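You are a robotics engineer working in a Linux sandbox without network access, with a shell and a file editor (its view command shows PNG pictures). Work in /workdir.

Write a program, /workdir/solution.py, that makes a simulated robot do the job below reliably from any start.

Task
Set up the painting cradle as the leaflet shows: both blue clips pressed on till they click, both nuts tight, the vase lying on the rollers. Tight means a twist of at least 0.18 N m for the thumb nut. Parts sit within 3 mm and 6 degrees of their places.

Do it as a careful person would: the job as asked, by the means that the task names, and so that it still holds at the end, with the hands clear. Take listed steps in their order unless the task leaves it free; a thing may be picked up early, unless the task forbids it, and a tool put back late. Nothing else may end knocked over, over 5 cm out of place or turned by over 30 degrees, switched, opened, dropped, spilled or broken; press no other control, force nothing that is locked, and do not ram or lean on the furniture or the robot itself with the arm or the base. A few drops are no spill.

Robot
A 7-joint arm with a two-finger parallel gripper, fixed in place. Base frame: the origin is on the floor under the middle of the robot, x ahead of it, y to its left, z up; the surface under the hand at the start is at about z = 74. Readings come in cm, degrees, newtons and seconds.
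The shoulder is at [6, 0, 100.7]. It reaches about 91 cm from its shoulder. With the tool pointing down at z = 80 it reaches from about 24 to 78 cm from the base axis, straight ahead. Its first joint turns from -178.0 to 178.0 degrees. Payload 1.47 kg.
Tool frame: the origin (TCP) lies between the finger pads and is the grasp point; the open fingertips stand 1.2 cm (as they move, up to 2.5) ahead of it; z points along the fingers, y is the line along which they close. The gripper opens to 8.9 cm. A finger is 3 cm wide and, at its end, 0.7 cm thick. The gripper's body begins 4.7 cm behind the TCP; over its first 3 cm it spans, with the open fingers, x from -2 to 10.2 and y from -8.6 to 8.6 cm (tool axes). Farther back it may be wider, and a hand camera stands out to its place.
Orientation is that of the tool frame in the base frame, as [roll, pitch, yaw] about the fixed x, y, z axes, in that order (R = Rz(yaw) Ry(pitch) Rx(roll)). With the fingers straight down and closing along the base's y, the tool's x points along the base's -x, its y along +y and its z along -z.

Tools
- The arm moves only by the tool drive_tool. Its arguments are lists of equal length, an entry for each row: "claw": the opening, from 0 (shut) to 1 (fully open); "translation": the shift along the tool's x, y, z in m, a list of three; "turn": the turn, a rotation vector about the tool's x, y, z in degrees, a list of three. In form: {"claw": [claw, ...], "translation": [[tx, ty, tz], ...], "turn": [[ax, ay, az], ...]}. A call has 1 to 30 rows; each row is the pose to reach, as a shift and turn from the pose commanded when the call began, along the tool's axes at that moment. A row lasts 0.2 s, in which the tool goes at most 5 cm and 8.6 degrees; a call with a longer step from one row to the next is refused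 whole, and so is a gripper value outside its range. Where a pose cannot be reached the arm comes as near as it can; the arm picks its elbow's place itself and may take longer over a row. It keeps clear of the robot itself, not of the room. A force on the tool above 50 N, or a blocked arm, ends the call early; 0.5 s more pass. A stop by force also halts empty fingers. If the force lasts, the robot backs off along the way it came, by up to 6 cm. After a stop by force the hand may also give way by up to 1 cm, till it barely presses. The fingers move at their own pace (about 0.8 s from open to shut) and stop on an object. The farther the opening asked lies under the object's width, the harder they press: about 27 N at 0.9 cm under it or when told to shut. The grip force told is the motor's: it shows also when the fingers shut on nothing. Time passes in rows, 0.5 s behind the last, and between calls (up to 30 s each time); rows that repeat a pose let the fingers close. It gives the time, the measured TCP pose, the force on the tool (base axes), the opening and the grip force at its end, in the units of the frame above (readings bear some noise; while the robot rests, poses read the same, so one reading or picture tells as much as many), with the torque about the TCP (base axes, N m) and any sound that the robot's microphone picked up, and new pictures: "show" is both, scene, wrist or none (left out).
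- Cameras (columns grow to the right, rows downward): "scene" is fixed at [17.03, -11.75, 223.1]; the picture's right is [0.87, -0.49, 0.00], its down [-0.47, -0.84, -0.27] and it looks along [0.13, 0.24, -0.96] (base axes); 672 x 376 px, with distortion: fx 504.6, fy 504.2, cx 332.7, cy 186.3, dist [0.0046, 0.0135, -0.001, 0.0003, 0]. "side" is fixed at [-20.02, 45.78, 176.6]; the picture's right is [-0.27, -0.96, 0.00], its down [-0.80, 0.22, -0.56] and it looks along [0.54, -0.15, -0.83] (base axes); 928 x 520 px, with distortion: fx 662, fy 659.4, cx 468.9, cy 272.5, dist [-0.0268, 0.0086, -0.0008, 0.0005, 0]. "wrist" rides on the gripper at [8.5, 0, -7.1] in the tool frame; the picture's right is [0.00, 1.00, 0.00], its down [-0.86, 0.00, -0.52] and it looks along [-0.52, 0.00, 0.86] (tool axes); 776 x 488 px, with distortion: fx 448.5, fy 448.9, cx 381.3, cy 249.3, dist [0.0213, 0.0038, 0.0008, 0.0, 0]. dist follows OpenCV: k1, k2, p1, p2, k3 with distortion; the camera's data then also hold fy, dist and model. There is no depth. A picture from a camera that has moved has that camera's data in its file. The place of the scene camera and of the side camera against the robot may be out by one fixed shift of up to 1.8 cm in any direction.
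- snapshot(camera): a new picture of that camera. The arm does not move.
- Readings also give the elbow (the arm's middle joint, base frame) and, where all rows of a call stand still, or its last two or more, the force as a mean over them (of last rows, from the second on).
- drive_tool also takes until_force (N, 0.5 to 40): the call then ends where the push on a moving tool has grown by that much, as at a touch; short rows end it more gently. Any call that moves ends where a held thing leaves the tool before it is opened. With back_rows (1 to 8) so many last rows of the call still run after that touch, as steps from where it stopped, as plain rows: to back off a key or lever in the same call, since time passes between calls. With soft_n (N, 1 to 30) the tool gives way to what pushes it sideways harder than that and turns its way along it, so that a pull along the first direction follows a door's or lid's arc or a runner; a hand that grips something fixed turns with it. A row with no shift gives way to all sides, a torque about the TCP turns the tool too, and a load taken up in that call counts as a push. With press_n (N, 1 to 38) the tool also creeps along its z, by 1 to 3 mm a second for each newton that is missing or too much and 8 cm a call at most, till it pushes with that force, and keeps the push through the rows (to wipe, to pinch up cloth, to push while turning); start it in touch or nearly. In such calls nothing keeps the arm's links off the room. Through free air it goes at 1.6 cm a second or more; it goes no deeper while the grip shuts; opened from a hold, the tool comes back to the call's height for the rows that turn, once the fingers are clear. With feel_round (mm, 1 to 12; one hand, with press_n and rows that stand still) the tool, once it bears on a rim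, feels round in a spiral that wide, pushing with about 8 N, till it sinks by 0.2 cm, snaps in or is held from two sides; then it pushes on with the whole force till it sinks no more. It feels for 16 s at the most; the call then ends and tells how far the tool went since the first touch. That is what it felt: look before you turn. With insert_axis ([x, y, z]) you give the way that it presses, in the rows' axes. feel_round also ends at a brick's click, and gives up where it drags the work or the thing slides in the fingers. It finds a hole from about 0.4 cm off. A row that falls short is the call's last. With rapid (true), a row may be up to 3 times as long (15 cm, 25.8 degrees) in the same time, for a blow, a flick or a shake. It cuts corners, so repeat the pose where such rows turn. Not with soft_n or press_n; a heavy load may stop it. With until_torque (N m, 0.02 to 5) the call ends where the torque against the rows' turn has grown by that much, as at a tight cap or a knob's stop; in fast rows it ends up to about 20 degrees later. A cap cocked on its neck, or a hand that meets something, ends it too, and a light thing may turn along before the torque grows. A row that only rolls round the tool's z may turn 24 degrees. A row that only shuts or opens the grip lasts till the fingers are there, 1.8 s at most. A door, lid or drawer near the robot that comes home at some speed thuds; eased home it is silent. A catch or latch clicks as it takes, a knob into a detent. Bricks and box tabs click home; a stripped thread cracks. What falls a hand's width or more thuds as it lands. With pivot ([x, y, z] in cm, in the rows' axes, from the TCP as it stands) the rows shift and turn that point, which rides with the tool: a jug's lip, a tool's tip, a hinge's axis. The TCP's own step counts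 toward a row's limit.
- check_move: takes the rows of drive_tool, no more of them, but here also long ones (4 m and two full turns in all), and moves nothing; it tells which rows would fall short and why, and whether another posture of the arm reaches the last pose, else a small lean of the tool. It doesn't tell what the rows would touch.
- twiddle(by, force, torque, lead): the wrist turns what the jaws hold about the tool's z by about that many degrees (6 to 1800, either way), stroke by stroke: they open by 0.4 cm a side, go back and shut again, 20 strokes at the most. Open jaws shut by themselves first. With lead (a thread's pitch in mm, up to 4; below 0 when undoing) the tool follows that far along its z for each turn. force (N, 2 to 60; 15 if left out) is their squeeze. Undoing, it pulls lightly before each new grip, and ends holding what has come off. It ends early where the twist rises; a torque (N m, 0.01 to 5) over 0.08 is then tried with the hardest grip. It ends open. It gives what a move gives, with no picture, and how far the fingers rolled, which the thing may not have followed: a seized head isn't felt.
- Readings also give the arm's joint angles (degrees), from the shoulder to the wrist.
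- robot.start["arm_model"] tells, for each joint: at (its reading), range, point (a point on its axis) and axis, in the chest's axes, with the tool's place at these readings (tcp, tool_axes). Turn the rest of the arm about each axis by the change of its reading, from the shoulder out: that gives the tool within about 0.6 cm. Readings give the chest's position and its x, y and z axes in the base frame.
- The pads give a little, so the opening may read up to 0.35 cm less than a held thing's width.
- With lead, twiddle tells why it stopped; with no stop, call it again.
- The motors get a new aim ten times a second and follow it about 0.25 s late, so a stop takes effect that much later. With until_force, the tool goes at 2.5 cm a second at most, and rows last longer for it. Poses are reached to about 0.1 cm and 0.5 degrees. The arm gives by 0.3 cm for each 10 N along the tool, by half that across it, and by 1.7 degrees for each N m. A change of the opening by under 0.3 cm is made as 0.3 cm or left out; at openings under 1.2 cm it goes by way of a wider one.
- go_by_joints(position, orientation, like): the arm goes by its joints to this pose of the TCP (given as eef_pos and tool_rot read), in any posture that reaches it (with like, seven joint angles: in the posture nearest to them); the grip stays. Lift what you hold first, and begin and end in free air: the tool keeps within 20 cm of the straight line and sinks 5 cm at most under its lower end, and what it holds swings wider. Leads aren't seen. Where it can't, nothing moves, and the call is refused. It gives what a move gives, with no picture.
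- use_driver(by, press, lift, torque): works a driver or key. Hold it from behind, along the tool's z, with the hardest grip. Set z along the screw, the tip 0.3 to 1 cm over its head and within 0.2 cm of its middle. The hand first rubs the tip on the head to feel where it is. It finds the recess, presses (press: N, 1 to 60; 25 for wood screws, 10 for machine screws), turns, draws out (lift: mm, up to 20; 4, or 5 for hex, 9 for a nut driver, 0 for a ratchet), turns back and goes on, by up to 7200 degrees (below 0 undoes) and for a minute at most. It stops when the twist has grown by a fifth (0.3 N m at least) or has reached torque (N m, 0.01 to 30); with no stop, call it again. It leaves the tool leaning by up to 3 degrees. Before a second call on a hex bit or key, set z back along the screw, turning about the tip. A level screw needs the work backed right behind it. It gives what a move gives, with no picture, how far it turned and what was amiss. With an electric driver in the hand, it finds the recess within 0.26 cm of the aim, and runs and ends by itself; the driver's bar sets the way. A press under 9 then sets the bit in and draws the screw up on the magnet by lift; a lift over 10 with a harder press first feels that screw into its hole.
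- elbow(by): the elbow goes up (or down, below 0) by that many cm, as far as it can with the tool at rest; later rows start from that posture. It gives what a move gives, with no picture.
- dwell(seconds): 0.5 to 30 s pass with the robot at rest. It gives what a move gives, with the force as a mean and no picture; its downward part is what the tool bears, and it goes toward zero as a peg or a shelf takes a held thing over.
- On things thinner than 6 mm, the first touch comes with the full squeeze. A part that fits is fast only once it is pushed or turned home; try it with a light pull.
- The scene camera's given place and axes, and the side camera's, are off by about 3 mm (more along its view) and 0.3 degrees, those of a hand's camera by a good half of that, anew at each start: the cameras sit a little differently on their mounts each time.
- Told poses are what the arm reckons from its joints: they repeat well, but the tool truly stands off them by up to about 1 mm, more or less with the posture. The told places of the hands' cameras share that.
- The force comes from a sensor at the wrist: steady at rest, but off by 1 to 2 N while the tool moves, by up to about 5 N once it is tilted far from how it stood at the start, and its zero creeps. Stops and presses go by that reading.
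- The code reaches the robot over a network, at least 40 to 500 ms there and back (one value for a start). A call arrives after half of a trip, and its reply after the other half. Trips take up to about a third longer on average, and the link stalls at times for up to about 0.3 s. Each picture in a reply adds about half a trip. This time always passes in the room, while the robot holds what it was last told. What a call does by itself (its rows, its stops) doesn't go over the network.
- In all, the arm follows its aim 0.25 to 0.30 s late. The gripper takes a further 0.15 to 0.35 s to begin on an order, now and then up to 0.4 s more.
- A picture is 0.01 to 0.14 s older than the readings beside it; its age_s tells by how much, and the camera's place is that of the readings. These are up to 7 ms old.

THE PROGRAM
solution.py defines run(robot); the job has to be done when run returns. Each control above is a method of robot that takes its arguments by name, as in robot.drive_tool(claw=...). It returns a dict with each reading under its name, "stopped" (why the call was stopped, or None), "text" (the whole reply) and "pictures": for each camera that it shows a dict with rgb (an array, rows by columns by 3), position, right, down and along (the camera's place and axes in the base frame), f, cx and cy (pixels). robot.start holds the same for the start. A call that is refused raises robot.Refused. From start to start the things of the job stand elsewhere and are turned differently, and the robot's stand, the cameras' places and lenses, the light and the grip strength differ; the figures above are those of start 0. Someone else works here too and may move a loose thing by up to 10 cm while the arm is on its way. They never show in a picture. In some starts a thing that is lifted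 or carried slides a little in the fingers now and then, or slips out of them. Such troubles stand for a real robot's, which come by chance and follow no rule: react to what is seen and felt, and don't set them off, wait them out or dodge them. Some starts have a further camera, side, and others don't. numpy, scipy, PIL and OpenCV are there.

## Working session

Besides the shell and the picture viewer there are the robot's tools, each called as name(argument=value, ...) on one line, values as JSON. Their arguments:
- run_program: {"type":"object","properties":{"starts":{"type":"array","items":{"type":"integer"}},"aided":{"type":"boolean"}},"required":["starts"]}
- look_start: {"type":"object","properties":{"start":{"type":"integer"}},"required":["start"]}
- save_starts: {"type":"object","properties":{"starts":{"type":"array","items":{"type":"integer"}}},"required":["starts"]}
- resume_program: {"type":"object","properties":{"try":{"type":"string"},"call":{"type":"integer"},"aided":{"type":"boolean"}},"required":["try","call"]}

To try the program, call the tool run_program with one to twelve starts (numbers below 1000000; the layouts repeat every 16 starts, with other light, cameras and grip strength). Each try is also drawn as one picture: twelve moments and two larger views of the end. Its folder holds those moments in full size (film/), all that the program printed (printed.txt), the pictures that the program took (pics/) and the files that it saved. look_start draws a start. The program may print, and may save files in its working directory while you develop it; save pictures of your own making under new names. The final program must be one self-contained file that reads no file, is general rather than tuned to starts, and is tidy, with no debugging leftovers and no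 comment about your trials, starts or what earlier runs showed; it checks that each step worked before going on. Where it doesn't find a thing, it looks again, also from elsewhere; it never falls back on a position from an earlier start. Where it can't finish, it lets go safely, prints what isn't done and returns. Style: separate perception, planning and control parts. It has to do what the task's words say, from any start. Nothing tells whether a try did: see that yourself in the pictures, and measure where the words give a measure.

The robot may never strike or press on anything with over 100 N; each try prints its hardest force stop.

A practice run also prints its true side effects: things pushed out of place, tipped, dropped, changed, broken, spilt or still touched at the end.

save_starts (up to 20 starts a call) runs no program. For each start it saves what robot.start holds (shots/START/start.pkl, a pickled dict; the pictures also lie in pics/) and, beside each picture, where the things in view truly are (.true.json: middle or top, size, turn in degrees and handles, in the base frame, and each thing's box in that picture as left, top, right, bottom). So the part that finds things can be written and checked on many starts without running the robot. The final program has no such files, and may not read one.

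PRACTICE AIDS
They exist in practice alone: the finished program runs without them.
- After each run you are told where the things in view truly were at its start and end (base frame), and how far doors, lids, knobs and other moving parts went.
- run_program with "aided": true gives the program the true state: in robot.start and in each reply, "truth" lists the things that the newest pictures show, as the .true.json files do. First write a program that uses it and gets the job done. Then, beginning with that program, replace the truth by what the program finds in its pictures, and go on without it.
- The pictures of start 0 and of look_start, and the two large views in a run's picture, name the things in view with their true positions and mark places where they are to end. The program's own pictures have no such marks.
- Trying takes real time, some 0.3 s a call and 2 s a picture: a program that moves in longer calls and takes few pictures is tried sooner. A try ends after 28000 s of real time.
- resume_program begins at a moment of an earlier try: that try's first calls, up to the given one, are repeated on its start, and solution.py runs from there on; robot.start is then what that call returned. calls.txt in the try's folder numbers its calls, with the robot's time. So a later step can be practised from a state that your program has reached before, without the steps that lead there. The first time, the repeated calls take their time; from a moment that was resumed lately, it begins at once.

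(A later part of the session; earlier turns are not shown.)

```bash
cd /workdir && cat src/50_planning.py src/60_control.py
```

```text
# ======================================================================
# Planning: reach, grasps, routes
# ======================================================================

def excess(value, limit):
    return np.maximum(value - limit, 0.0)


def posture(poses):
    """How the arm takes tool poses with its elbow up.

    Returns the strain, which is infinite out of reach, and the places of wrist and elbow.
    """
    x, z = poses[..., :3, 0], poses[..., :3, 2]
    neck = poses[..., :3, 3] - WRIST_BACK * z - SHOULDER
    offset = ahead = unit(np.cross(z, np.cross(UP, neck)))
    side = np.cross(z, ahead)
    for _ in range(3):
        wrist = neck - WRIST_ASIDE * offset
        reach, out = norm(wrist, axis=-1), unit(wrist * [1, 1, 0])
        bend = np.arccos(np.clip((FOREARM ** 2 + reach ** 2 - UPPER_ARM ** 2) / (2 * FOREARM * reach), -1, 1))
        slope = (np.arcsin(wrist[..., 2] / reach) - bend)[..., None]
        fifth = out * np.cos(slope - FOREARM_KINK) + UP * np.sin(slope - FOREARM_KINK)
        along, across = dot(fifth, ahead), dot(fifth, side)
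        swing = np.arctan(across * along / (along ** 2 + 0.05))[..., None]
        offset = ahead * np.cos(swing) + side * np.sin(swing)
    roll = np.degrees(np.arccos(np.clip(dot(x, offset), -1, 1)))
    twist = np.abs(across) / np.sqrt(along ** 2 + 0.03)
    strain = 0.25 * excess(reach, 60) + 0.15 * excess(24, reach) + 0.002 * roll + 0.02 * excess(roll, 120) + twist ** 2
    within = (reach < 63.8) & (reach > 16) & (roll < 155) & (twist < 1.4)
    elbow = wrist - FOREARM * (out * np.cos(slope) + UP * np.sin(slope))
    return np.where(within, strain, np.inf), wrist + SHOULDER, elbow + SHOULDER


def hand_room(poses, opening, solids):
    """The least room that fingers and hand have at each pose, beyond what they need."""
    balls = hand_balls(opening)
    need = balls[:, 3] + np.where(balls[:, 3] < 0.7, 0.08, 0.6)
    return (solids.distance(apply(poses, balls[:, :3])) - need).min(axis=-1)


def arm_strain(poses, world):
    """The strain of each pose; infinite also where the forearm would meet something."""
    strain, wrist, elbow = posture(poses)
    links = np.stack([wrist + share * (elbow - wrist) for share in (0, 0.2, 0.4, 0.6)], axis=-2)
    tall = sum((thing.solids for thing in world.things if thing.kind in (LEAFLET, VASE)), world.table.solids)
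    return np.where(tall.distance(links).min(axis=-1) > 6.5, strain, np.inf)


def lean(pose):
    """How far the tool leans from straight down."""
    return np.degrees(np.arccos(np.clip(-pose[..., 2, 2], -1, 1)))


def equivalents(kind, pose):
    """The poses that are the same to a part."""
    if kind.axis is None:
        return np.array([pose, pose @ frame(yaw=180)])
    turns = [nudge(angle * np.eye(6)[3 + kind.axis]) for angle in range(0, 360, 6)]
    if kind in (ROLLER, PILLAR):
        turns += [turn @ frame(*kind.middle, pitch=180) @ frame(*-kind.middle) for turn in turns]
    return pose @ np.array(turns)


TILTS = (0, 5, 10, 15, 20, 25, 30, 35, 40, 45, 50, 57, 65, 72)
DIPS = (2.2, 1.15, 0.7, 0.45, 0.3)      # how far the fingers' lowest corner goes under the held point
BACK_OFF, CLEAR_LIFT, HOVER = 7.0, 2.5, 1.5
LOADED_HEIGHT, EMPTY_HEIGHT = 8.0, 14.0     # over the table, clear of what may stand there unseen


def grasps(part, hold):
    """Poses of the tool in the part's frame, with what each costs, the cheapest first."""
    line = part.pose[:3, hold.across]
    if abs(line[2]) > 0.2:
        return np.zeros((0, 4, 4)), np.zeros(0)
    spot = inv(part.pose) @ frame(*apply(part.pose, hold.point), heading(line) - 90) @ HAND_DOWN
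    found = {}
    for tilt, sign, flip, dip in itertools.product(TILTS, (1, -1), (0, 180), DIPS):
        sin, cos = np.sin(np.radians(tilt)), np.cos(np.radians(tilt))
        corner = 0.0 if dip > 1.5 else min(tilt / 25, 1.0)      # how much the pad's corner has to do
        bite = 1.5 if dip > 1.5 else (dip - 1.5 * (1 - corner) * sin) / (cos + corner * sin)
        if bite > 0.28:
            tool = spot @ frame(pitch=sign * tilt) @ frame(sign * corner * (1.5 - bite), yaw=flip)
            blind = dot(tool[:3, 0], np.subtract(hold.point, part.kind.middle) * [1, 1, 0]) < -1
            cost = hold.cost + 0.012 * tilt + 0.7 * (1.5 - bite) + 0.3 * blind
            found[sign * tilt, flip, dip] = cost, tool @ frame(z=bite - fingertip(hold.width))
    costs, tools = map(np.array, zip(*sorted(found.values(), key=lambda grasp: grasp[0])))
    palm = hand_balls(hold.width)[hand_balls(hold.width)[:, 3] > 1.0]
    free = (part.kind.solids.distance(apply(tools, palm[:, :3])) > palm[:, 3] + 0.2).all(axis=1)
    return tools[free], costs[free]


def end_costs(poses, most_lean, width, extras, rise, world):
    """What it costs to take or leave a part at each tool pose, and the best opening for it."""
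    costs, chosen = np.where(lean(poses) <= most_lean, 0.0, np.inf), np.zeros(poses.shape[:-2])
    for way in (poses, poses @ frame(z=-BACK_OFF), shifted(poses, z=rise)):
        left = np.isfinite(costs)
        costs[left] = np.maximum(costs[left], arm_strain(way[left], world))
    left = np.isfinite(costs)
    if left.any():
        solids = world.obstacles().near(poses[left][0, :3, 3], 38)
        lifted = np.full(costs.shape, -1.0)
        lifted[left] = hand_room(poses[left], width, solids)
        left = lifted > 0
        costs[~left], poses = np.inf, poses[left]
    if left.any():
        lifted = np.min([hand_room(shifted(poses, z=z), width, solids) for z in (rise / 2, rise)], axis=0)
        openings, crowding = np.minimum(width + np.array(extras), FULL_OPENING), []
        for rank, opening in enumerate(openings):
            ways = [poses @ frame(z=fingertip(width) - fingertip(opening) - z) for z in (0, 2.5, 5, BACK_OFF)]
            room = np.min([lifted] + [hand_room(way, opening, solids) for way in ways], axis=0)
            crowding.append(np.where(room > 0, 0.3 * rank + 0.5 * excess(1.0, room), np.inf))
        costs[left] += np.min(crowding, axis=0)
        chosen[left] = openings[np.argmin(crowding, axis=0)]
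    return costs, chosen


@dataclass
class Transfer:
    """How to bring a part from where it lies to a goal."""
    cost: float
    part: Part
    source: np.ndarray      # the part's pose, among its equivalents
    goal: np.ndarray
    grasp: np.ndarray       # the tool in the part's frame
    width: float
    opening: float
    release: float
    step: Step = None       # None where the part is only moved about on the table
    towed: list = ()        # the things that slide along with it; it is not lifted then


def plan_transfer(part, goal, world, step=None, most_cost=np.inf):
    """The best grasp that suits both the part's place and its goal, or None."""
    sources, goals = equivalents(part.kind, part.pose), equivalents(part.kind, goal)
    rise, most_lean = (step.travel + HOVER, step.most_lean) if step else (CLEAR_LIFT, 75.0)
    world, best = world.changed(gone=[part]), None
    for hold in part.kind.holds:
        if step and hold.across != 1:
            continue
        all_tools, all_costs = grasps(part, hold)
        for first in range(0, len(all_tools), 16):
            if all_costs[first] > most_cost:
                break
            tools, costs = all_tools[first:first + 16, None], all_costs[first:first + 16]
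            starts, ends = sources @ tools, goals @ tools
            take, opening = end_costs(starts, 75.0, hold.width, (2.6, 1.4, 0.8), CLEAR_LIFT, world)
            take += 3 * np.abs(starts[..., 2, 1])
            usable = (costs + take.min(axis=1) < most_cost)[:, None]
            leave, release = end_costs(ends, np.where(usable, most_lean, -1), hold.width, (1.4, 0.6), rise, world)
            facing = dot(ends[..., :3, 0], unit((ends[..., :3, 3] - world.base.middle) * [1, 1, 0]))
            leave += 3 * np.abs(ends[..., 2, 1]) + (0.012 * lean(ends) + 0.2 * (1 - facing)) * bool(step)
            costs = costs + take.min(axis=1) + leave.min(axis=1)
            if costs.min() < most_cost:
                g, most_cost = costs.argmin(), costs.min()
                i, j = take[g].argmin(), leave[g].argmin()
                best = Transfer(most_cost, part, sources[i], goals[j], tools[g, 0], hold.width,
                                opening[g, i], release[g, j], step)
    return best


def upright(kind, spot, yaw):
    """The pose of a part that stands on a spot the way it is laid out."""
    return frame(*spot, yaw) @ frame(z=ROLLER_RADIUS * (kind is ROLLER))


def free_places(world, part, count=3):
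    """Poses for a part on bare spots of the table in easy reach, the best first."""
    xs, ys = (np.arange(-half, half, 2.0) for half in world.table.half)
    spots = apply(world.table.pose, box(xs, ys, [0.0]))
    radius = norm(spots[:, :2] - SHOULDER[:2], axis=1)
    size = np.abs(part.kind.corners[:, :2]).max()
    room = world.solids().distance(spots + 0.5 * UP) - size
    tall = sum((thing.solids for thing in world.of(LEAFLET) + world.of(VASE)), NOTHING).distance(spots + 9 * UP)
    costs = 0.5 * norm(spots - part.middle, axis=1) + 8 * excess(6, room) + 4 * excess(14, tall) + 3 * excess(radius, 62)
    costs[~world.table.holds(spots, size + 5) | (radius < 32) | (room < 1.5)] = np.inf
    for _ in range(count):
        if np.isfinite(costs.min()):
            spot = spots[costs.argmin()]
            costs[norm(spots - spot, axis=1) < 8] = np.inf
            for turn in (0,) if part.kind.axis == 2 else (0, 45, -45, 90):
                yield upright(part.kind, spot, heading(spot - SHOULDER) + turn)


def plan_setting_down(transfer, pose, world):
    """Turns a transfer whose part is held at this pose into one to a bare spot."""
    part = Part(transfer.part.kind, pose)
    for place in free_places(world, part, 6):
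        goals = equivalents(part.kind, place)
        ends = goals @ transfer.grasp
        costs, releases = end_costs(ends, 75.0, transfer.width, (1.4, 0.6), CLEAR_LIFT, world)
        best = np.argmin(costs + 3 * np.abs(ends[:, 2, 1]))
        if np.isfinite(costs[best]):
            return replace(transfer, goal=goals[best], release=releases[best], step=None)
    raise Trouble(f"no bare spot for the {part.kind.name}")


def plan_tow(cheek, step, world):
    """Slides the cheeks' holder a little, by one cheek, to where the hand gets at them all."""
    group = [thing for thing in world.of(CHEEK_TRAY) + world.of(CHEEK) if gap(thing.pose, cheek.pose) < 7]
    others = world.changed(gone=group).solids()
    for length, angle in itertools.product((2.5, 4.0), range(0, 360, 30)):
        shift = frame(yaw=angle)[:3, 0] * length
        moved = [Part(thing.kind, shifted(thing.pose, *shift)) for thing in group]
        skin = np.vstack([apply(thing.pose, thing.kind.skin) for thing in moved])
        after = world.changed(group, moved)
        if (others.distance(skin).min() > 0.5 and world.table.holds(skin, 1.0).all()
                and all(plan_transfer(thing, world.base.pose @ step.place, after, step) for thing in after.of(CHEEK))):
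            empty = world.changed(gone=[thing for thing in group if thing is not cheek])
            transfer = plan_transfer(cheek, world.base.pose @ step.place, world, step)
            if np.isfinite(arm_strain(shifted(transfer.source @ transfer.grasp, *shift), empty)):
                return replace(transfer, goal=shifted(transfer.source, *shift), step=None, release=transfer.opening,
                               towed=[thing for thing in group if thing is not cheek])
    return None


def plan_step(step, world):
    """The next transfer towards a step: of its part to its place, or one that prepares for that."""
    goal, parts = world.base.pose @ step.place, world.of(step.kind)
    direct = [transfer for part in parts if (transfer := plan_transfer(part, goal, world, step))]
    if direct:
        best = min(direct, key=lambda transfer: transfer.cost)
        stuck = step.kind is CHEEK and len(direct) < len(parts)
        return stuck and plan_tow(best.part, step, world) or best
    for part in parts:
        for place in free_places(world, part):
            staged = Part(part.kind, place)
            if plan_transfer(staged, goal, world.changed([part], [staged]), step):
                if transfer := plan_transfer(part, place, world):
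                    return transfer
    for part, other in itertools.product(parts, world.things):
        near = min(gap(other.pose, part.pose), gap(other.pose, goal)) < 22
        if near and other is not part and plan_transfer(part, goal, world.changed(gone=[other]), step):
            for place in free_places(world, other):
                if min(gap(place, part.pose), gap(place, goal)) > 15 and (transfer := plan_transfer(other, place, world)):
                    return transfer
    raise Trouble(f"the hand does not get at the {step.kind.name}")


def polar(pose):
    """A tool pose as bearing, radius, height, its lean (two numbers) and its roll."""
    arm = pose[:3, 3] - SHOULDER
    local = inv(frame(yaw=heading(arm)) @ HAND_DOWN) @ pose
    tilt = unit(np.cross(UP, local[:3, 2])) * lean(pose)
    roll = heading((inv(nudge([0, 0, 0, *tilt])) @ local)[:3, 0])
    return np.array([heading(arm), norm(arm[:2]), pose[2, 3], tilt[0], tilt[1], roll])


def from_polar(bearing, radius, z, tilt_x=0.0, tilt_y=0.0, roll=0.0):
    place = frame(*SHOULDER[:2], z, bearing) @ frame(radius)
    return place @ HAND_DOWN @ nudge([0, 0, 0, tilt_x, tilt_y, 0]) @ frame(yaw=roll)


def sweep(start, end):
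    """Poses between two polar ones, each a row apart."""
    change = end - start
    length = norm([np.radians(change[0]) * max(start[1], end[1]), change[1], change[2]])
    turn = abs(change[0] - change[5]) + norm(change[3:5]) + 0.3 * abs(change[5])
    count = int(np.ceil(max(length / 3.0, turn / 7.5, 1e-6)))
    return [from_polar(*(start + change * k / count)) for k in range(1, count + 1)]


def plan_route(start, end, opening, world, load=None, roll=None):
    """A low, free way between two tool poses: up, across and down.

    load is the held part in the tool's frame, and roll tells roughly how far the wrist is wound up.
    """
    first, last = polar(start), polar(end)
    if roll is not None:
        first[5] = roll + wrap(first[5] - roll)
    solids, ends = world.obstacles(), np.array([start, end])
    skin = apply(load.pose, load.kind.skin) if load else np.zeros((1, 3))

    def room(poses):
        return np.minimum(hand_room(poses, opening, solids), solids.distance(apply(poses, skin)).min(axis=-1))

    spare = np.minimum(room(ends) - 0.3, 0.1)
    cramped = not np.isfinite(arm_strain(start, world))

    @lru_cache(maxsize=None)
    def leg(a, b):
        poses = np.array(sweep(np.array(a), np.array(b)))
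        away = norm(poses[:, None, :2, 3] - ends[:, :2, 3], axis=2)
        reached = np.isfinite(arm_strain(poses, world))
        if not reached[reached.argmax() if cramped else 0:].all() and not (cramped and a == tuple(first)):
            return None
        return list(poses) if (room(poses) >= np.minimum((spare + 0.12 * away).min(axis=1), 2.0)).all() else None

    def over(end, height, radius, square):
        """The via above one end, with the leg between the two."""
        for aside in (0, 3, -3, 7, -7):
            via = (end[0] + aside, np.clip(end[1], 30, radius), max(end[2], height), end[3] * (not square), *end[4:])
            if way := leg(tuple(end), via) if end is first else leg(via, tuple(end)):
                return via, way
        return None

    lowest = min(apply(ends, np.r_[skin, [[0, 0, 2.5]]])[..., 2].min(axis=1) - ends[:, 2, 3])
    floor = world.table.z - lowest + (LOADED_HEIGHT if load else EMPTY_HEIGHT)
    choices = itertools.product(floor + np.arange(0, 44, 3), (99, 66, 58, 50, 42), (False, True))
    for choice in sorted(choices, key=lambda c: c[0] - 0.25 * min(c[1], 70) + 2 * c[2]):
        if (up := over(first, *choice)) and (down := over(last, *choice)) and (across := leg(up[0], down[0])):
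            return up[1] + up[1][-1:] + across + across[-1:] + down[1]
    raise Trouble("no free way for the arm")


def plan_look(target, distance, world, mount, roll=0.0, slant=0.0, side=0.0, without=()):
    """A free tool pose whose camera sees the target from a distance.

    It comes as near as it can to the wanted roll of the hand, the slant of the view, and
    the side that the camera looks from, counted from the robot's side.
    """
    bearing, poses, costs = heading(target - SHOULDER), [], []
    for far, turn, tip, around in itertools.product((1, 1.25, 1.5), (0, 30, -30, 60, -60), (0, 15, -15, 30, 45),
                                                    (0, 40, -40, 80, -80)):
        aim = frame(*target, bearing + side + around) @ frame(pitch=-slant - tip) @ frame(yaw=-side - around)
        poses.append(aim @ frame(z=far * distance, yaw=-90 - roll - turn, roll=180) @ inv(mount))
        costs.append(4 * (far - 1) + 0.015 * abs(turn) + 0.03 * abs(tip) + 0.005 * abs(around))
    poses = np.array(poses)
    costs += arm_strain(poses, world) + np.where(hand_room(poses, FULL_OPENING, world.obstacles()) > 3, 0, np.inf)
    blockers = world.solids(without)
    for index in np.argsort(costs)[:np.isfinite(costs).sum()]:
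        if not blockers.hide((poses[index] @ mount)[:3, 3], np.array([target])).any():
            return poses[index]
    raise Trouble("no place to look from")


# ======================================================================
# Control: the arm and its camera
# ======================================================================

SQUEEZE = 0.9


class Slipped(Trouble):
    """The held part has left the fingers."""


class Arm:
    """Moves the tool through poses in the base frame and keeps the newest readings."""

    def __init__(self, robot):
        self.robot, self.opening = robot, FULL_OPENING
        self.grip = None        # the width of what the fingers hold
        self.read(robot.start)

    def read(self, reply, aim=None):
        """Takes in a reply. Rows count from the commanded pose, which the readings scatter about."""
        roll, pitch, yaw = reply["tool_rot"]
        self.pose = frame(*reply["eef_pos"], yaw, pitch, roll)
        self.force, self.width = np.array(reply["contact_force"]), reply["gripper_width"]
        self.joints, self.elbow = reply["joint angles"], np.array(reply["elbow"])
        self.stopped, self.text = reply["stopped"], reply["text"]
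        on_aim = aim is not None and not self.stopped and self.is_at(aim, 0.2)
        self.aim = aim @ nudge(0.3 * difference(aim, self.pose)) if on_aim else self.pose

    def is_at(self, pose, tolerance):
        miss = difference(self.pose, pose)
        return norm(miss[:3]) < tolerance and norm(miss[3:]) < 4 * tolerance

    def drive(self, poses, **options):
        rows = np.array([difference(self.aim, pose) for pose in poses])
        reply = self.robot.drive_tool(claw=[float(np.clip(self.opening / FULL_OPENING, 0, 1))] * len(rows),
                                      translation=(rows[:, :3] / 100).tolist(), turn=rows[:, 3:].tolist(), **options)
        self.read(reply, None if "press_n" in options else poses[-1])
        if self.grip and (self.width < self.grip - 0.55 or "left the tool" in (self.stopped or "")):
            self.grip = None
            raise Slipped("the part has left the fingers")

    def follow(self, poses):
        """Goes through free air; anything that stops it is trouble."""
        for chunk in np.array_split(np.array(poses + poses[-1:]), len(poses) // 26 + 1):
            self.drive(chunk)
            if not self.stopped and not self.is_at(chunk[-1], 0.25):
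                self.drive(straight(self.aim, chunk[-1]))
            if self.stopped or not self.is_at(chunk[-1], 1.0):
                raise Trouble(f"the arm did not get there ({self.stopped or 'out of reach'})")

    def move(self, pose, step=3.0):
        self.follow(straight(self.aim, pose, step))

    def probe(self, pose, force, step=0.3):
        """Goes towards a pose till it meets a force; tells whether it did."""
        step = max(step, norm(pose[:3, 3] - self.aim[:3, 3]) / 28)
        self.drive(straight(self.aim, pose, step), until_force=force)
        return bool(self.stopped)

    def feel_in(self, force, width):
        """Presses straight down and feels round, width millimetres wide, for the way in."""
        self.drive([self.aim] * 3, press_n=force, feel_round=width, insert_axis=(-UP @ self.aim[:3, :3]).tolist())

    def open(self, opening):
        self.opening, self.grip = min(opening, FULL_OPENING), None
        self.drive([self.aim])

    def close_on(self, width):
        self.open(width - SQUEEZE)
        if abs(self.width - width) > 0.45:
            raise Trouble("the fingers did not close on the part")
        self.grip = width

    def raise_elbow(self):
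        if self.elbow[2] < posture(self.pose)[2][2] - 4:
            self.read(self.robot.elbow(by=30), self.aim)

    def twiddle(self, by, **options):
        """Turns what is between the fingers; tells how far they rolled."""
        reply = self.robot.twiddle(by=by, **options)
        self.read(reply)
        self.opening, self.grip = self.width, None
        return abs(reply["fingers rolled"])


class Camera:
    """The hand's camera, with what has been learnt of its light and its mount."""

    def __init__(self, arm):
        self.arm, self.light, self.error = arm, Light(), np.zeros(6)
        self.mount = inv(arm.pose) @ View(arm.robot.start["pictures"]["wrist"], self.light).told

    def picture(self):
        return self.arm.robot.snapshot(camera="wrist")["pictures"]["wrist"]

    def view(self, picture=None, hidden=NOTHING):
        blind = (finger_solids(round(self.arm.width, 1)) + hidden).grown(0.15).at(self.arm.pose)
        return View(picture or self.picture(), self.light, self.error, blind)

    def tool(self, view):
        """Where the tool stood when the view was taken."""
        return view.told @ inv(self.mount)
```

```bash
cd /workdir && cat src/70_job.py dev_log.py; cat tmp/ev.sh tmp/lg.sh tmp/ov.py tmp/dv.py
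```

```text
# ======================================================================
# The job
# ======================================================================

OVERVIEW = (38.0, 125.0, 0.0, 45.0, 0.0)
TABLE_SPOTS = [(-42, -10), (-42, 12), (-20, 12), (-20, -12), (0, -12), (20, -12), (20, 12), (42, 12), (42, -10)]
STOCK = [(CHEEK_TRAY, 1), (CHEEK, 2), (ROLLER_TRAY, 1), (ROLLER, 2), (REST, 1), (CUP, 1), (PAN, 1), (CLIP, 2),
         (VASE, 1), (NUT, 2), (PILLAR, 2)]
SQUARED = (0.3, 0.3, 1e-4, 1e-4, 1e-4, 1e-4)
IN_HAND = (0.6, 0.03, 0.3, 0.3, 8.0, 0.5)
TRIES = 8


class Job:
    def __init__(self, robot):
        self.arm = Arm(robot)
        self.camera = Camera(self.arm)
        self.steps = leaflet_steps()
        self.world = None
        self.held = None        # the part between the fingers, in the tool's frame
        self.transfer = None    # what is being done with it
        self.lost = None        # where a part that is missing was last known to be

    # ---- getting about

    def go(self, pose):
        arm = self.arm
        opening = arm.grip or max(arm.width, arm.opening)
        arm.follow(plan_route(arm.aim, pose, opening, self.world, self.held, arm.joints[6]))
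        arm.raise_elbow()

    def look_at(self, target, distance, **wishes):
        if not self.held:
            self.arm.opening = FULL_OPENING
        self.go(plan_look(target, distance, self.world, self.camera.mount, **wishes))
        return self.camera.view(hidden=self.held.solids if self.held else NOTHING)

    # ---- finding things

    def overview(self):
        """Finds the table, the leaflet and the base from high above, near the robot."""
        arm, camera = self.arm, self.camera
        arm.move(shifted(arm.pose, z=max(118 - arm.pose[2, 3], 0.1)))
        start = polar(arm.aim)
        start[5] = arm.joints[6] + wrap(start[5] - arm.joints[6])
        arm.follow(sweep(start, np.r_[start[0], OVERVIEW]))
        arm.raise_elbow()
        picture = camera.picture()
        camera.light = measure_light(picture)
        views = [camera.view(picture)]
        middle = find_table(views, TABLE_HEIGHT).pose[:3, 3]
        arm.follow(sweep(polar(arm.aim), np.r_[heading(middle - SHOULDER), OVERVIEW]))
        views.append(camera.view())
        self.world = world = World(find_table(views, TABLE_HEIGHT))
        world.things += find(LEAFLET, 1, views, world)
        world.base, = find(BASE, 1, views, world)
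        return views

    def scan(self, distance, **wishes):
        return [self.look_at(apply(self.world.table.pose, [x, y, 0]), distance, without=self.world.parts(), **wishes)
                for x, y in TABLE_SPOTS]

    def survey(self):
        views = self.overview()
        world, camera = self.world, self.camera
        round_base = [self.look_at(apply(world.base.pose, [0, 0, BASE_TOP]), 30, roll=roll, slant=slant,
                                   side=180 - roll, without=world.parts())
                      for roll, slant in ((120, 25), (45, 25), (-45, 25), (-120, 25), (0, 0))]
        camera.error, world.base = calibrate(world.base, round_base, world.solids(without=[world.base]))
        for view in views:
            view.pose = view.told @ nudge(camera.error)
        views += self.scan(44)
        world.table = find_table(views, world.base.pose[2, 3])
        world.things = [refit(leaflet, views + round_base, NOTHING) for leaflet in world.things]
        take_stock(world, views, STOCK)

    def search(self, kind):
        """Looks for the parts of a kind: round the spot where one went missing, then all over the table."""
        world = self.world
        wanted = [(each, count - sum(step.kind is each for step in world.done)) for each, count in STOCK]
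        if len(world.of(kind)) >= dict(wanted)[kind] and self.lost is None:
            return
        views = []
        if self.lost is not None:
            spot, self.lost = np.r_[self.lost[:2], world.table.z], None
            views = [self.look_at(spot, 36, slant=20, side=side, without=world.parts()) for side in (60, -60)]
            if kind not in take_stock(world, views, wanted):
                return
        if kind in take_stock(world, views + self.scan(36, slant=20), wanted) and not world.of(kind):
            raise Trouble(f"the {kind.name} is nowhere to be seen")

    # ---- taking a part

    def sight(self, part, slack):
        """Where a fresh picture shows a part that should rest near a pose."""
        others = self.world.solids(without=[self.transfer.part] + self.world.of(ROLLER_TRAY))
        return refit(part, [self.camera.view()], others, slack, level_spread(part))

    def take(self, transfer):
        arm, world, part, kind = self.arm, self.world, transfer.part, transfer.part.kind
        arm.opening = transfer.opening
        self.go(transfer.source @ transfer.grasp @ frame(z=-BACK_OFF))
        hover = arm.aim
        try:
            seen = self.sight(Part(kind, transfer.source), 0.6)
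            if seen.score < LEAST_SCORE:
                raise Trouble(f"the {kind.name} is not where it was")
            grasp = seen.pose @ transfer.grasp
            arm.move(grasp @ frame(z=-BACK_OFF + 1))
            if arm.probe(grasp, 8):
                raise Trouble(f"the fingers met something on the way to the {kind.name}")
            if kind is not VASE:
                again = self.sight(seen, 0.4)
                if again.score < 0.35 * seen.score or norm(again.middle - seen.middle) > 0.4:
                    raise Trouble(f"the {kind.name} has moved")
            arm.close_on(transfer.width)
        except Trouble:
            world.things.remove(part)
            self.lost = part.middle
            arm.open(transfer.opening)
            arm.move(hover, 1.5)
            raise
        world.things.remove(part)
        view = self.camera.view()
        tool = self.camera.tool(view)
        gripped = Part(kind, tool @ inv(transfer.grasp))
        gripped = Part(kind, shifted(gripped.pose, z=seen.middle[2] - gripped.middle[2]))
        if kind is not VASE:
            gripped = refit(gripped, [view], world.solids(without=world.of(ROLLER_TRAY)), 0.3, SQUARED)
        self.held = Part(kind, inv(tool) @ gripped.pose)
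        self.sighting = self.sight_held(view)

    def sight_held(self, view):
        """The held part's pose in the tool's frame, from one view alone."""
        tool, kind = self.camera.tool(view), self.held.kind
        part = refit(Part(kind, tool @ self.held.pose), [view], NOTHING, 0.4, IN_HAND, tool @ frame(z=1.0))
        return Part(kind, inv(tool) @ part.pose, part.score)

    # ---- putting it down

    def let_go(self):
        arm = self.arm
        arm.open(self.transfer.release)
        self.held = None
        arm.move(arm.aim @ frame(z=-BACK_OFF), 1.5)

    def tow(self, transfer):
        arm, world = self.arm, self.world
        shift = transfer.goal[:3, 3] - transfer.source[:3, 3]
        arm.probe(shifted(arm.aim, *shift), 12)
        shift = (arm.pose @ self.held.pose - transfer.source)[:2, 3]
        world.things = world.changed(transfer.towed, [Part(thing.kind, shifted(thing.pose, *shift), thing.score)
                                                      for thing in transfer.towed + [transfer.part]]).things
        self.let_go()

    def set_down(self, transfer):
        arm = self.arm
        tool = transfer.goal @ inv(self.held.pose)
        self.go(shifted(tool, z=CLEAR_LIFT))
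        arm.probe(shifted(tool, z=-0.6), 5, 0.2)
        self.world.things.append(Part(self.held.kind, transfer.goal, transfer.part.score))
        self.let_go()

    def put(self, transfer):
        arm, world, step, kind = self.arm, self.world, transfer.step, transfer.part.kind
        place = inv(world.base.pose) @ transfer.goal
        self.go(shifted(transfer.goal @ inv(self.held.pose), z=step.travel + HOVER))
        for attempt in range(3):
            view = self.camera.view()
            self.sight_held(view)
            blockers = world.solids(without=[world.base]) + self.held.solids.at(arm.pose).grown(0.1)
            world.base = refit(world.base, [view], blockers, 0.5)
            seat = world.base.pose @ place @ inv(self.held.pose)
            arm.move(shifted(seat, z=step.travel + 0.5))
            if self.insert(step, seat):
                break
            arm.move(shifted(seat, z=step.travel + HOVER), 1.0)
        else:
            raise Trouble(f"the {kind.name} does not go into its place")
        if kind is CLIP:
            self.click(seat)
        elif kind is NUT:
            self.tighten(seat)
        world.done.append(step)
        self.let_go()
        self.check(step)

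    def insert(self, step, seat):
        """Lowers the held part into its guides; tells whether it went as deep as it should."""
        arm = self.arm
        allowed = {NUT: 0.8, CLIP: 0.75, VASE: 0.6}.get(step.kind, 0.25)
        arm.probe(shifted(seat, z=-0.6), 8 if step.kind is not VASE else 4)
        if arm.pose[2, 3] - seat[2, 3] > allowed and step.kind is not VASE:
            arm.feel_in(18 if step.kind not in (NUT, CLIP) else 9, 3)
        return arm.pose[2, 3] - seat[2, 3] <= allowed

    def click(self, seat):
        self.arm.probe(shifted(seat, z=-1.2), 35, 0.1)
        if "snap" not in self.arm.text:
            print("the clip did not click")

    def tighten(self, seat):
        arm, rolled = self.arm, 0.0
        for _ in range(6):
            rolled += arm.twiddle(1080, lead=1.0, torque=0.3 if rolled < 2900 else 0.22)
            if arm.stopped:
                return
        print("the nut did not come tight")

    def check(self, step):
        world = self.world
        meant = world.fitted(step)
        seen = refit(meant, [self.camera.view()], world.solids(without=[step]), 0.5, level_spread(meant))

    # ---- the steps

    def carry_out(self, transfer):
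        self.transfer = transfer
        self.take(transfer)
        if transfer.towed:
            return self.tow(transfer)
        self.arm.move(shifted(self.arm.aim, z=CLEAR_LIFT), 0.8)
        if transfer.step:
            self.put(transfer)
        else:
            self.set_down(transfer)

    def recover(self):
        """Gets the hand empty after a trouble."""
        arm = self.arm
        if self.held and arm.grip:
            self.transfer = plan_setting_down(self.transfer, arm.pose @ self.held.pose, self.world)
            self.set_down(self.transfer)
        elif self.held:
            self.lost, self.held = (arm.pose @ self.held.pose)[:3, 3], None
            arm.open(self.transfer.release)
            arm.move(shifted(arm.aim, z=5))

    def do(self, step):
        """Works at a step, and at whatever it needs first, till its part is in place."""
        for _ in range(TRIES):
            try:
                self.recover()
                self.search(step.kind)
                self.carry_out(plan_step(step, self.world))
            except Trouble as trouble:
                print(f"{step.kind.name}: {trouble}")
            if step in self.world.done:
                return
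        raise Trouble(f"the {step.kind.name} could not be fitted")


def level_spread(part):
    """How a part that rests on a level may shift and turn in a fit."""
    upright_round = part.kind.axis == 2 and abs(part.pose[2, 2]) > 0.9
    return ON_LEVEL[:5] + (0.01 if upright_round else ON_LEVEL[5],)


def run(robot):
    job = Job(robot)
    job.survey()
    for step in job.steps:
        job.do(step)
    job.arm.move(shifted(job.arm.aim, z=10))


# ---- development only ----
import pickle, time as _time, traceback
np.set_printoptions(precision=2,suppress=True,linewidth=200)
_log=open('log.txt','w',buffering=1); _print=print
def print(*a,**k): _print('!!',*a,file=_log); NOTES.append(R.n)
NOTES=[]
def log(*a): _print(*a,file=_log)
TRUE={'vase':'half painted vase'}
class Logged:
    def __init__(s, robot):
        s._r=robot; s.start=robot.start; s.Refused=robot.Refused; s.n=0; s.meta=[]; s.last=robot.start; s.truth=robot.start.get('truth') or []; s.label=''; s.seen=[]
    def __getattr__(s,name):
        f=getattr(s._r,name)
        def call(**kw):
            s.n+=1
            try: r=f(**kw)
            except Exception as e:
                log(f'  #{s.n} {name} REFUSED {e}'); raise
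            if 'eef_pos' in r:
                s.last=r
                keys=('time_s','eef_pos','tool_rot','contact_force','ft_torque','gripper_width','gripper_force','joint angles','elbow','chest')
                extra=' | '.join(l for l in r['text'].split('\n') if l and not l.startswith(keys+('joints allow','mean force')))
                o={k:(np.round(v,2).tolist() if not isinstance(v,str) else v) for k,v in kw.items() if k not in('claw','translation','turn','like','position','orientation')}
                log(f"  #{s.n} {name[:5]} {len(kw.get('claw',[]))} {o or ''} t{r['time_s']:.0f} p{r['eef_pos']} r{r['tool_rot']} F{r['contact_force']} w{r['gripper_width']} g{r['gripper_force']} J{[round(j) for j in r['joint angles']]} {extra}".replace(', ',','))
            elif name!='snapshot': log(f'  #{s.n} {name}',{k:v for k,v in r.items() if k not in('pictures','truth')})
            if r.get('pictures'):
                s.truth=r.get('truth') or []
                held=J.held if J else None; mine=None
                if held and s.truth:
                    est=Part(held.kind,J.arm.pose@held.pose); ts=[t for t in s.truth if t['name']==TRUE.get(held.kind.name,held.kind.name)]
                    if ts:
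                        mine=min(ts,key=lambda t:norm(est.middle-t['centre'])); e=(mine['centre']-est.middle)@J.arm.pose[:3,:3]
                        log(f"    @{s.n} INHAND {held.kind.name} off{e} tilt{mine['tilt']} {'SLID' if norm(e)>.25 else ''}")
                for t in s.truth:
                    if t is not mine and not any(n==t['name'] and norm(np.subtract(c,t['centre']))<.6 for n,c in s.seen):
                        if QUIET[0] is False or sum(n==t['name'] for n,c in s.seen)>=(2 if t['name'].split()[-1] in('cheek','roller','clip','pillar','nut') else 1):
                            b=apply(inv(J.world.base.pose),t['centre']) if J and J.world and J.world.base else np.full(3,99.)
                            if abs(b[0])>15 or abs(b[1])>8.5: log(f"    @{s.n} NEWPLACE {t['name']} {t['centre']} yaw{t['yaw']} tilt{t['tilt']}")
                        s.seen.append((t['name'],t['centre']))
                s.meta.append(dict(n=s.n,label=s.label,pos=s.last['eef_pos'],rot=s.last['tool_rot'],width=s.last['gripper_width'],truth=r.get('truth'),held=held and (held.kind.name,held.pose),
                    world=J and J.world and J.world.base and (J.world.table.pose,J.world.table.half,J.world.base.pose,[(p.kind.name,p.pose,p.score) for p in J.world.things],[J.steps.index(x) for x in J.world.done])))
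                pickle.dump(s.meta,open('meta.pkl','wb'))
            return r
        return call
R=None; J=None
def versus(part):
    ts=[t for t in R.truth if t['name']==TRUE.get(part.kind.name,part.kind.name)]
    if not ts: return ''
    t=min(ts,key=lambda t:norm(part.middle-t['centre'])); yaw=wrap(2*(heading(part.pose[:3,0])-t['yaw']+90*(part.kind in(CHEEK,CLIP))))/2
    return f"err{part.middle-t['centre']} {yaw*(part.kind.axis!=2):.1f} tilt{t['tilt']}"
_refit=refit; QUIET=[True]
def refit(part,views,blockers,*a,**k):
    r=_refit(part,views,blockers,*a,**k)
    if not QUIET[0]:
        d=np.r_[r.middle-part.middle,Rotation.from_matrix(r.pose[:3,:3]@part.pose[:3,:3].T).as_rotvec(degrees=True)]
        log(f'    @{R.n} {traceback.extract_stack()[-2].name} {part.kind.name} s{r.score:.2f} d{d} {versus(r)}')
    return r
_find=find
def find(kind,*a,**k):
    q=QUIET[0]; QUIET[0]=True; r=_find(kind,*a,**k); QUIET[0]=q
    log(f'    @{R.n} find {kind.name}',[(p.middle.round(1).tolist(),round(float(p.score),2)) for p in r]); return r
def _wrap(name):
    f=getattr(Job,name)
    def g(s,*a,**k):
        global J; J=s
        if name!='search' and name!='recover': log(f'> {name} @{R.n}',*[x.kind.name if hasattr(x,'kind') else x.name if isinstance(x,Kind) else f'{x.part.kind.name} cost{x.cost:.1f} lean{lean(x.source@x.grasp):.0f}/{lean(x.goal@x.grasp):.0f} open{x.opening:.1f}/{x.release:.1f}' if isinstance(x,Transfer) else '' for x in a])
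        if name=='take': QUIET[0]=False; pickle.dump((s.camera.light.cast,s.camera.light.level,s.camera.error,s.camera.mount),open('cam.pkl','wb'))
        try: r=f(s,*a,**k)
        except Trouble as e: log(f'! {name} @{R.n} {type(e).__name__}: {e}'); raise
        if name in('insert','click','tighten'): log(f'    @{R.n} {name} SHORT {(s.arm.pose-a[-1])[:3,3]} {r}')
        return r
    setattr(Job,name,g)
for _n in ('survey','take','put','set_down','tow','search','recover','insert','tighten','click'):
    if hasattr(Job,_n): _wrap(_n)
_run=run
def run(robot):
    global R; R=Logged(robot); t=_time.process_time()
    try: _run(R)
    except Exception: log(traceback.format_exc()); _print(traceback.format_exc().splitlines()[-1][-100:])
    _print('notes',NOTES); log('cpu',_time.process_time()-t)
#!/bin/bash
# ev.sh RUNPREFIX [max lines]: notable events
for d in /workdir/runs/$1*; do echo "== $(basename $d)"; grep -E '^!!|SLID|NEWPLACE|heard: [^s]|REFUSED|Error|SHORT.*False' $d/log.txt | sed -e 's/.* p\[.*heard/heard/' -e 's/^ *//' -e 's/; the commanded pose.*//' | cut -c1-110 | uniq | head -${2:-12} | paste -sd'|' ; done
#!/bin/bash
# lg.sh RUN [from-call] [lines] [width]: compact log
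d=$(ls -d /workdir/runs/$1* | tail -1)
awk -v f="${2:-0}" 'match($0,/[#@][0-9]+/){n=substr($0,RSTART+1,RLENGTH-1)+0} n>=f' $d/log.txt | sed -e 's/the force on the tool changed by as much as was asked.*got/FORCE/' -e 's/ J\[[^]]*\]//' -e "s/'until_force'/uf/" -e 's/ drive / d/' | cut -c1-${4:-200} | head -${3:-60}
"""ov.py RUN call... : pictures with the truth's edges drawn"""
from ld import *
def loadrun(run):
    D=load(run); c,l,e,mount=pickle.load(open(f'/workdir/runs/{run}/cam.pkl','rb')); L=Light(c,l)
    return {m['n']:(m,mkview(m,p,L,e)) for m,p in D},mount
def true_parts(m): return [part_of(t) for t in m['truth'] or [] if t['name'] in NAMES and (t['tilt']<3)]
if __name__=='__main__':
    D,mount=loadrun(sys.argv[1]); ims=[]; ns=[int(a) for a in sys.argv[2:] if a.isdigit()]
    size=(776,488) if len(ns)<=4 else (517,325) if len(ns)<=9 else (388,244)
    for n in ns:
        m,v=D[n]; ims.append(crop(v,[] if 'raw' in sys.argv else [(p.kind,p.pose) for p in true_parts(m) if p.kind is not LEAFLET],size,text=str(n),box_=1))
    sheet(ims,cols=1552//size[0])
import sys; sys.path.insert(0,'/workdir/tmp')
import sol; from sol import *
import pickle
np.set_printoptions(precision=3,suppress=True,linewidth=170)
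def crop(view,parts,size=(520,390),pad=25,text='',blockers=Solids(),box_=None):
    P=[]
    for k,p in parts:
        pts,_,_=visible_edges(k,p,view,blockers,3.0); P.append(view.project(apply(p,pts)))
    A=np.vstack(P) if P else np.zeros((0,2))
    if box_ is not None or len(A)==0: lo,hi=np.array([0,0]),view.size
    else: lo=np.maximum(A.min(0)-pad,0).astype(int); hi=(A.max(0)+pad).astype(int)
    im=np.clip(255*(view.rgb[lo[1]:hi[1],lo[0]:hi[0],::-1]/(1.7*view.light.level))**.8,0,255).astype(np.uint8); sc=min(size[0]/im.shape[1],size[1]/im.shape[0])
    im=cv2.resize(im,None,fx=sc,fy=sc,interpolation=cv2.INTER_CUBIC)
    for u in A: cv2.circle(im,tuple((((u-lo+.5)*sc-.5)*16).astype(int).tolist()),10,(0,255,0),-1,cv2.LINE_AA,4)
    o=np.zeros((size[1],size[0],3),np.uint8); o[:im.shape[0],:im.shape[1]]=im[:size[1],:size[0]]
    cv2.putText(o,text,(3,14),0,.5,(0,255,255),1)
    return o
def sheet(ims,path='/workdir/tmp/a.png',cols=3):
    ims=list(ims)
    while len(ims)%cols: ims.append(ims[0]*0)
    cv2.imwrite(path,np.vstack([np.hstack(ims[i:i+cols]) for i in range(0,len(ims),cols)]))
def dims(make,d0,poses,views,blockers=Solids(),dsig=.3,spread=(.3,.3,.001,.001,.001,2),reaches=(8,5,3,2,2,2)):
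    """make(d)->Kind; joint fit of dims and poses; poses: list of (pose,[views])"""
    d=np.array(d0,float); X=[np.zeros(6) for _ in poses]
    x=np.zeros(len(d)+6*len(poses)); n=len(d)
    for reach in reaches:
        k=make(d0+x[:n]); ms=[]
        for i,p in enumerate(poses):
            for v in views[i]:
                m=match_edges(k,p@nudge(x[n+6*i:n+6*i+6]),v,blockers,reach)
                if len(m.points):
                    e=k.edges; ab=e.end-e.start; t=np.clip(dot(m.points[:,None]-e.start,ab)/(dot(ab,ab)+1e-12),0,1)
                    j=norm(e.start+t[...,None]*ab-m.points[:,None],axis=2).argmin(1); ms.append((i,m,j,t[np.arange(len(j)),j][:,None]))
        def misses(x):
            e=make(d0+x[:n]).edges; out=[]
            for i,m,j,t in ms:
                m.points=e.start[j]*(1-t)+e.end[j]*t; out.append(m.misses(inv(m.view.pose)@poses[i]@nudge(x[n+6*i:n+6*i+6])))
            return np.concatenate(out)
        w=np.concatenate([m[1].weights for m in ms])
        x,sd=robust_solve(misses,w,x,np.r_[np.full(n,dsig),np.tile(spread,len(poses))],max(.8,reach/3))
    r=misses(x); print(k.name,'dims',d0+x[:n],'sd',sd[:n],'pose',x[n:].reshape(-1,6)[:,[0,1,2,5]].ravel(),'in',np.mean((abs(r)<1)&(w>.1)).round(2),len(r))
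    return make(d0+x[:n]),[p@nudge(x[n+6*i:n+6*i+6]) for i,p in enumerate(poses)]
```

```bash
cd /workdir && ls runs | tail -30 | paste -sd' '; cat tmp/ld.py; export OMP_NUM_THREADS=1 OPENBLAS_NUM_THREADS=1; tmp/ev.sh 018; cd tmp; python ov.py 018_start1 65 67 raw; cp a.png b1.png; python ov.py 018_start3 208 210 raw; cp a.png b2.png;  python ov.py 018_start2 78 80 raw; cp a.png b3.png; python -c "
import cv2,numpy as np
cv2.imwrite('a.png',np.vstack([cv2.imread(f'b{i}.png') for i in (1,2,3)]))"
```

```text
006_start20 007_start17 007_start21 007_start22 007_start23 007_start24 007_start25 007_start26 007_start27 007_start28 007_start29 007_start30 007_start31 008_start8 009_start8 010_start8 011_start8 012_start8 013_start8 014_start8 015_start8 016_start8 017_start0 017_start1 017_start2 017_start3 018_start0 018_start1 018_start2 018_start3
import sys; sys.path.insert(0,'/workdir/tmp')
from tw import *
import glob,os
def load(run):
    """list of (meta, picture) for the wrist pictures of a run"""
    meta=pickle.load(open(f'/workdir/runs/{run}/meta.pkl','rb')); fs=sorted(glob.glob(f'/workdir/runs/{run}/pics/*_wrist.json'))[1:]
    out=[]
    for m,f in zip(meta[len(meta)-len(fs):] if len(meta)>len(fs) else meta,fs[len(fs)-len(meta):] if len(fs)>len(meta) else fs):
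        p=json.load(open(f)); p['rgb']=cv2.imread(f[:-4]+'png')[...,::-1].copy(); m['tool']=frame(*m['pos'],*m['rot'][::-1]); m['file']=os.path.basename(f)[:3]; out.append((m,p))
    return out
def mkview(m,p,light,err=np.zeros(6)): return View(p,light,err,finger_solids(round(m['width'],1)).grown(.15).at(m['tool']))
def truth_of(data):
    T={}
    for m,p in data:
        for t in m['truth'] or []:
            T[(t['name'],tuple(np.round(np.array(t['centre'])/1.5)))]=t
    P=[]
    for t in T.values():
        q=part_of(t)
        if not any(o.kind is q.kind and gap(o.pose,q.pose)<1 for o in P): P.append(q)
    return P
SURV=[os.path.basename(d) for d in sorted(glob.glob('/workdir/runs/00[67]_start*'),key=lambda d:int(d.split('start')[1])) if os.path.exists(d+'/meta.pkl')]
== 018_start0
@53 NEWPLACE cheek holder [31.9, 63.8, 75.0] yaw-44.0 tilt0
== 018_start1
!! slotted cheek: the part has left the fingers|@65 NEWPLACE slotted cheek [29.1, 55.6, 75.9] yaw-47.0 tilt90|!! slotted cheek: the fingers did not close on the part
== 018_start2
@42 NEWPLACE drip pan [50.9, -24.0, 74.9] yaw84.0 tilt0|!! drip pan: the drip pan has moved|!! slotted cheek: the part has left the fingers|@78 NEWPLACE slotted cheek [61.1, 50.5, 78.6] yaw-79.0 tilt8|!! slotted cheek: the slotted cheek has moved
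== 018_start3
@57 NEWPLACE cheek holder [33.2, 79.4, 75.0] yaw-45.0 tilt0|@67 NEWPLACE slotted cheek [27.1, 81.5, 78.0] yaw-45.0 tilt0|@67 NEWPLACE slotted cheek [31.6, 77.3, 78.0] yaw-45.0 tilt0|@67 NEWPLACE cheek holder [29.4, 79.4, 75.0] yaw-45.0 tilt0|@91 INHAND slotted cheek off[-0.33  0.04  0.65] tilt3 SLID|@94 insert SHORT [ 0.16 -0.19  0.81] False|@96 INHAND slotted cheek off[-0.24  0.06  0.37] tilt3 SLID|@99 insert SHORT [ 0.03 -0.01  0.27] False|@101 INHAND slotted cheek off[-0.16  0.08  0.3 ] tilt0 SLID|!! keeper clip: the fingers met something on the way to the keeper clip|@171 NEWPLACE keeper clip [0.7, 67.4, 74.9] yaw108.0 tilt0|!! keeper clip: the keeper clip has moved
```

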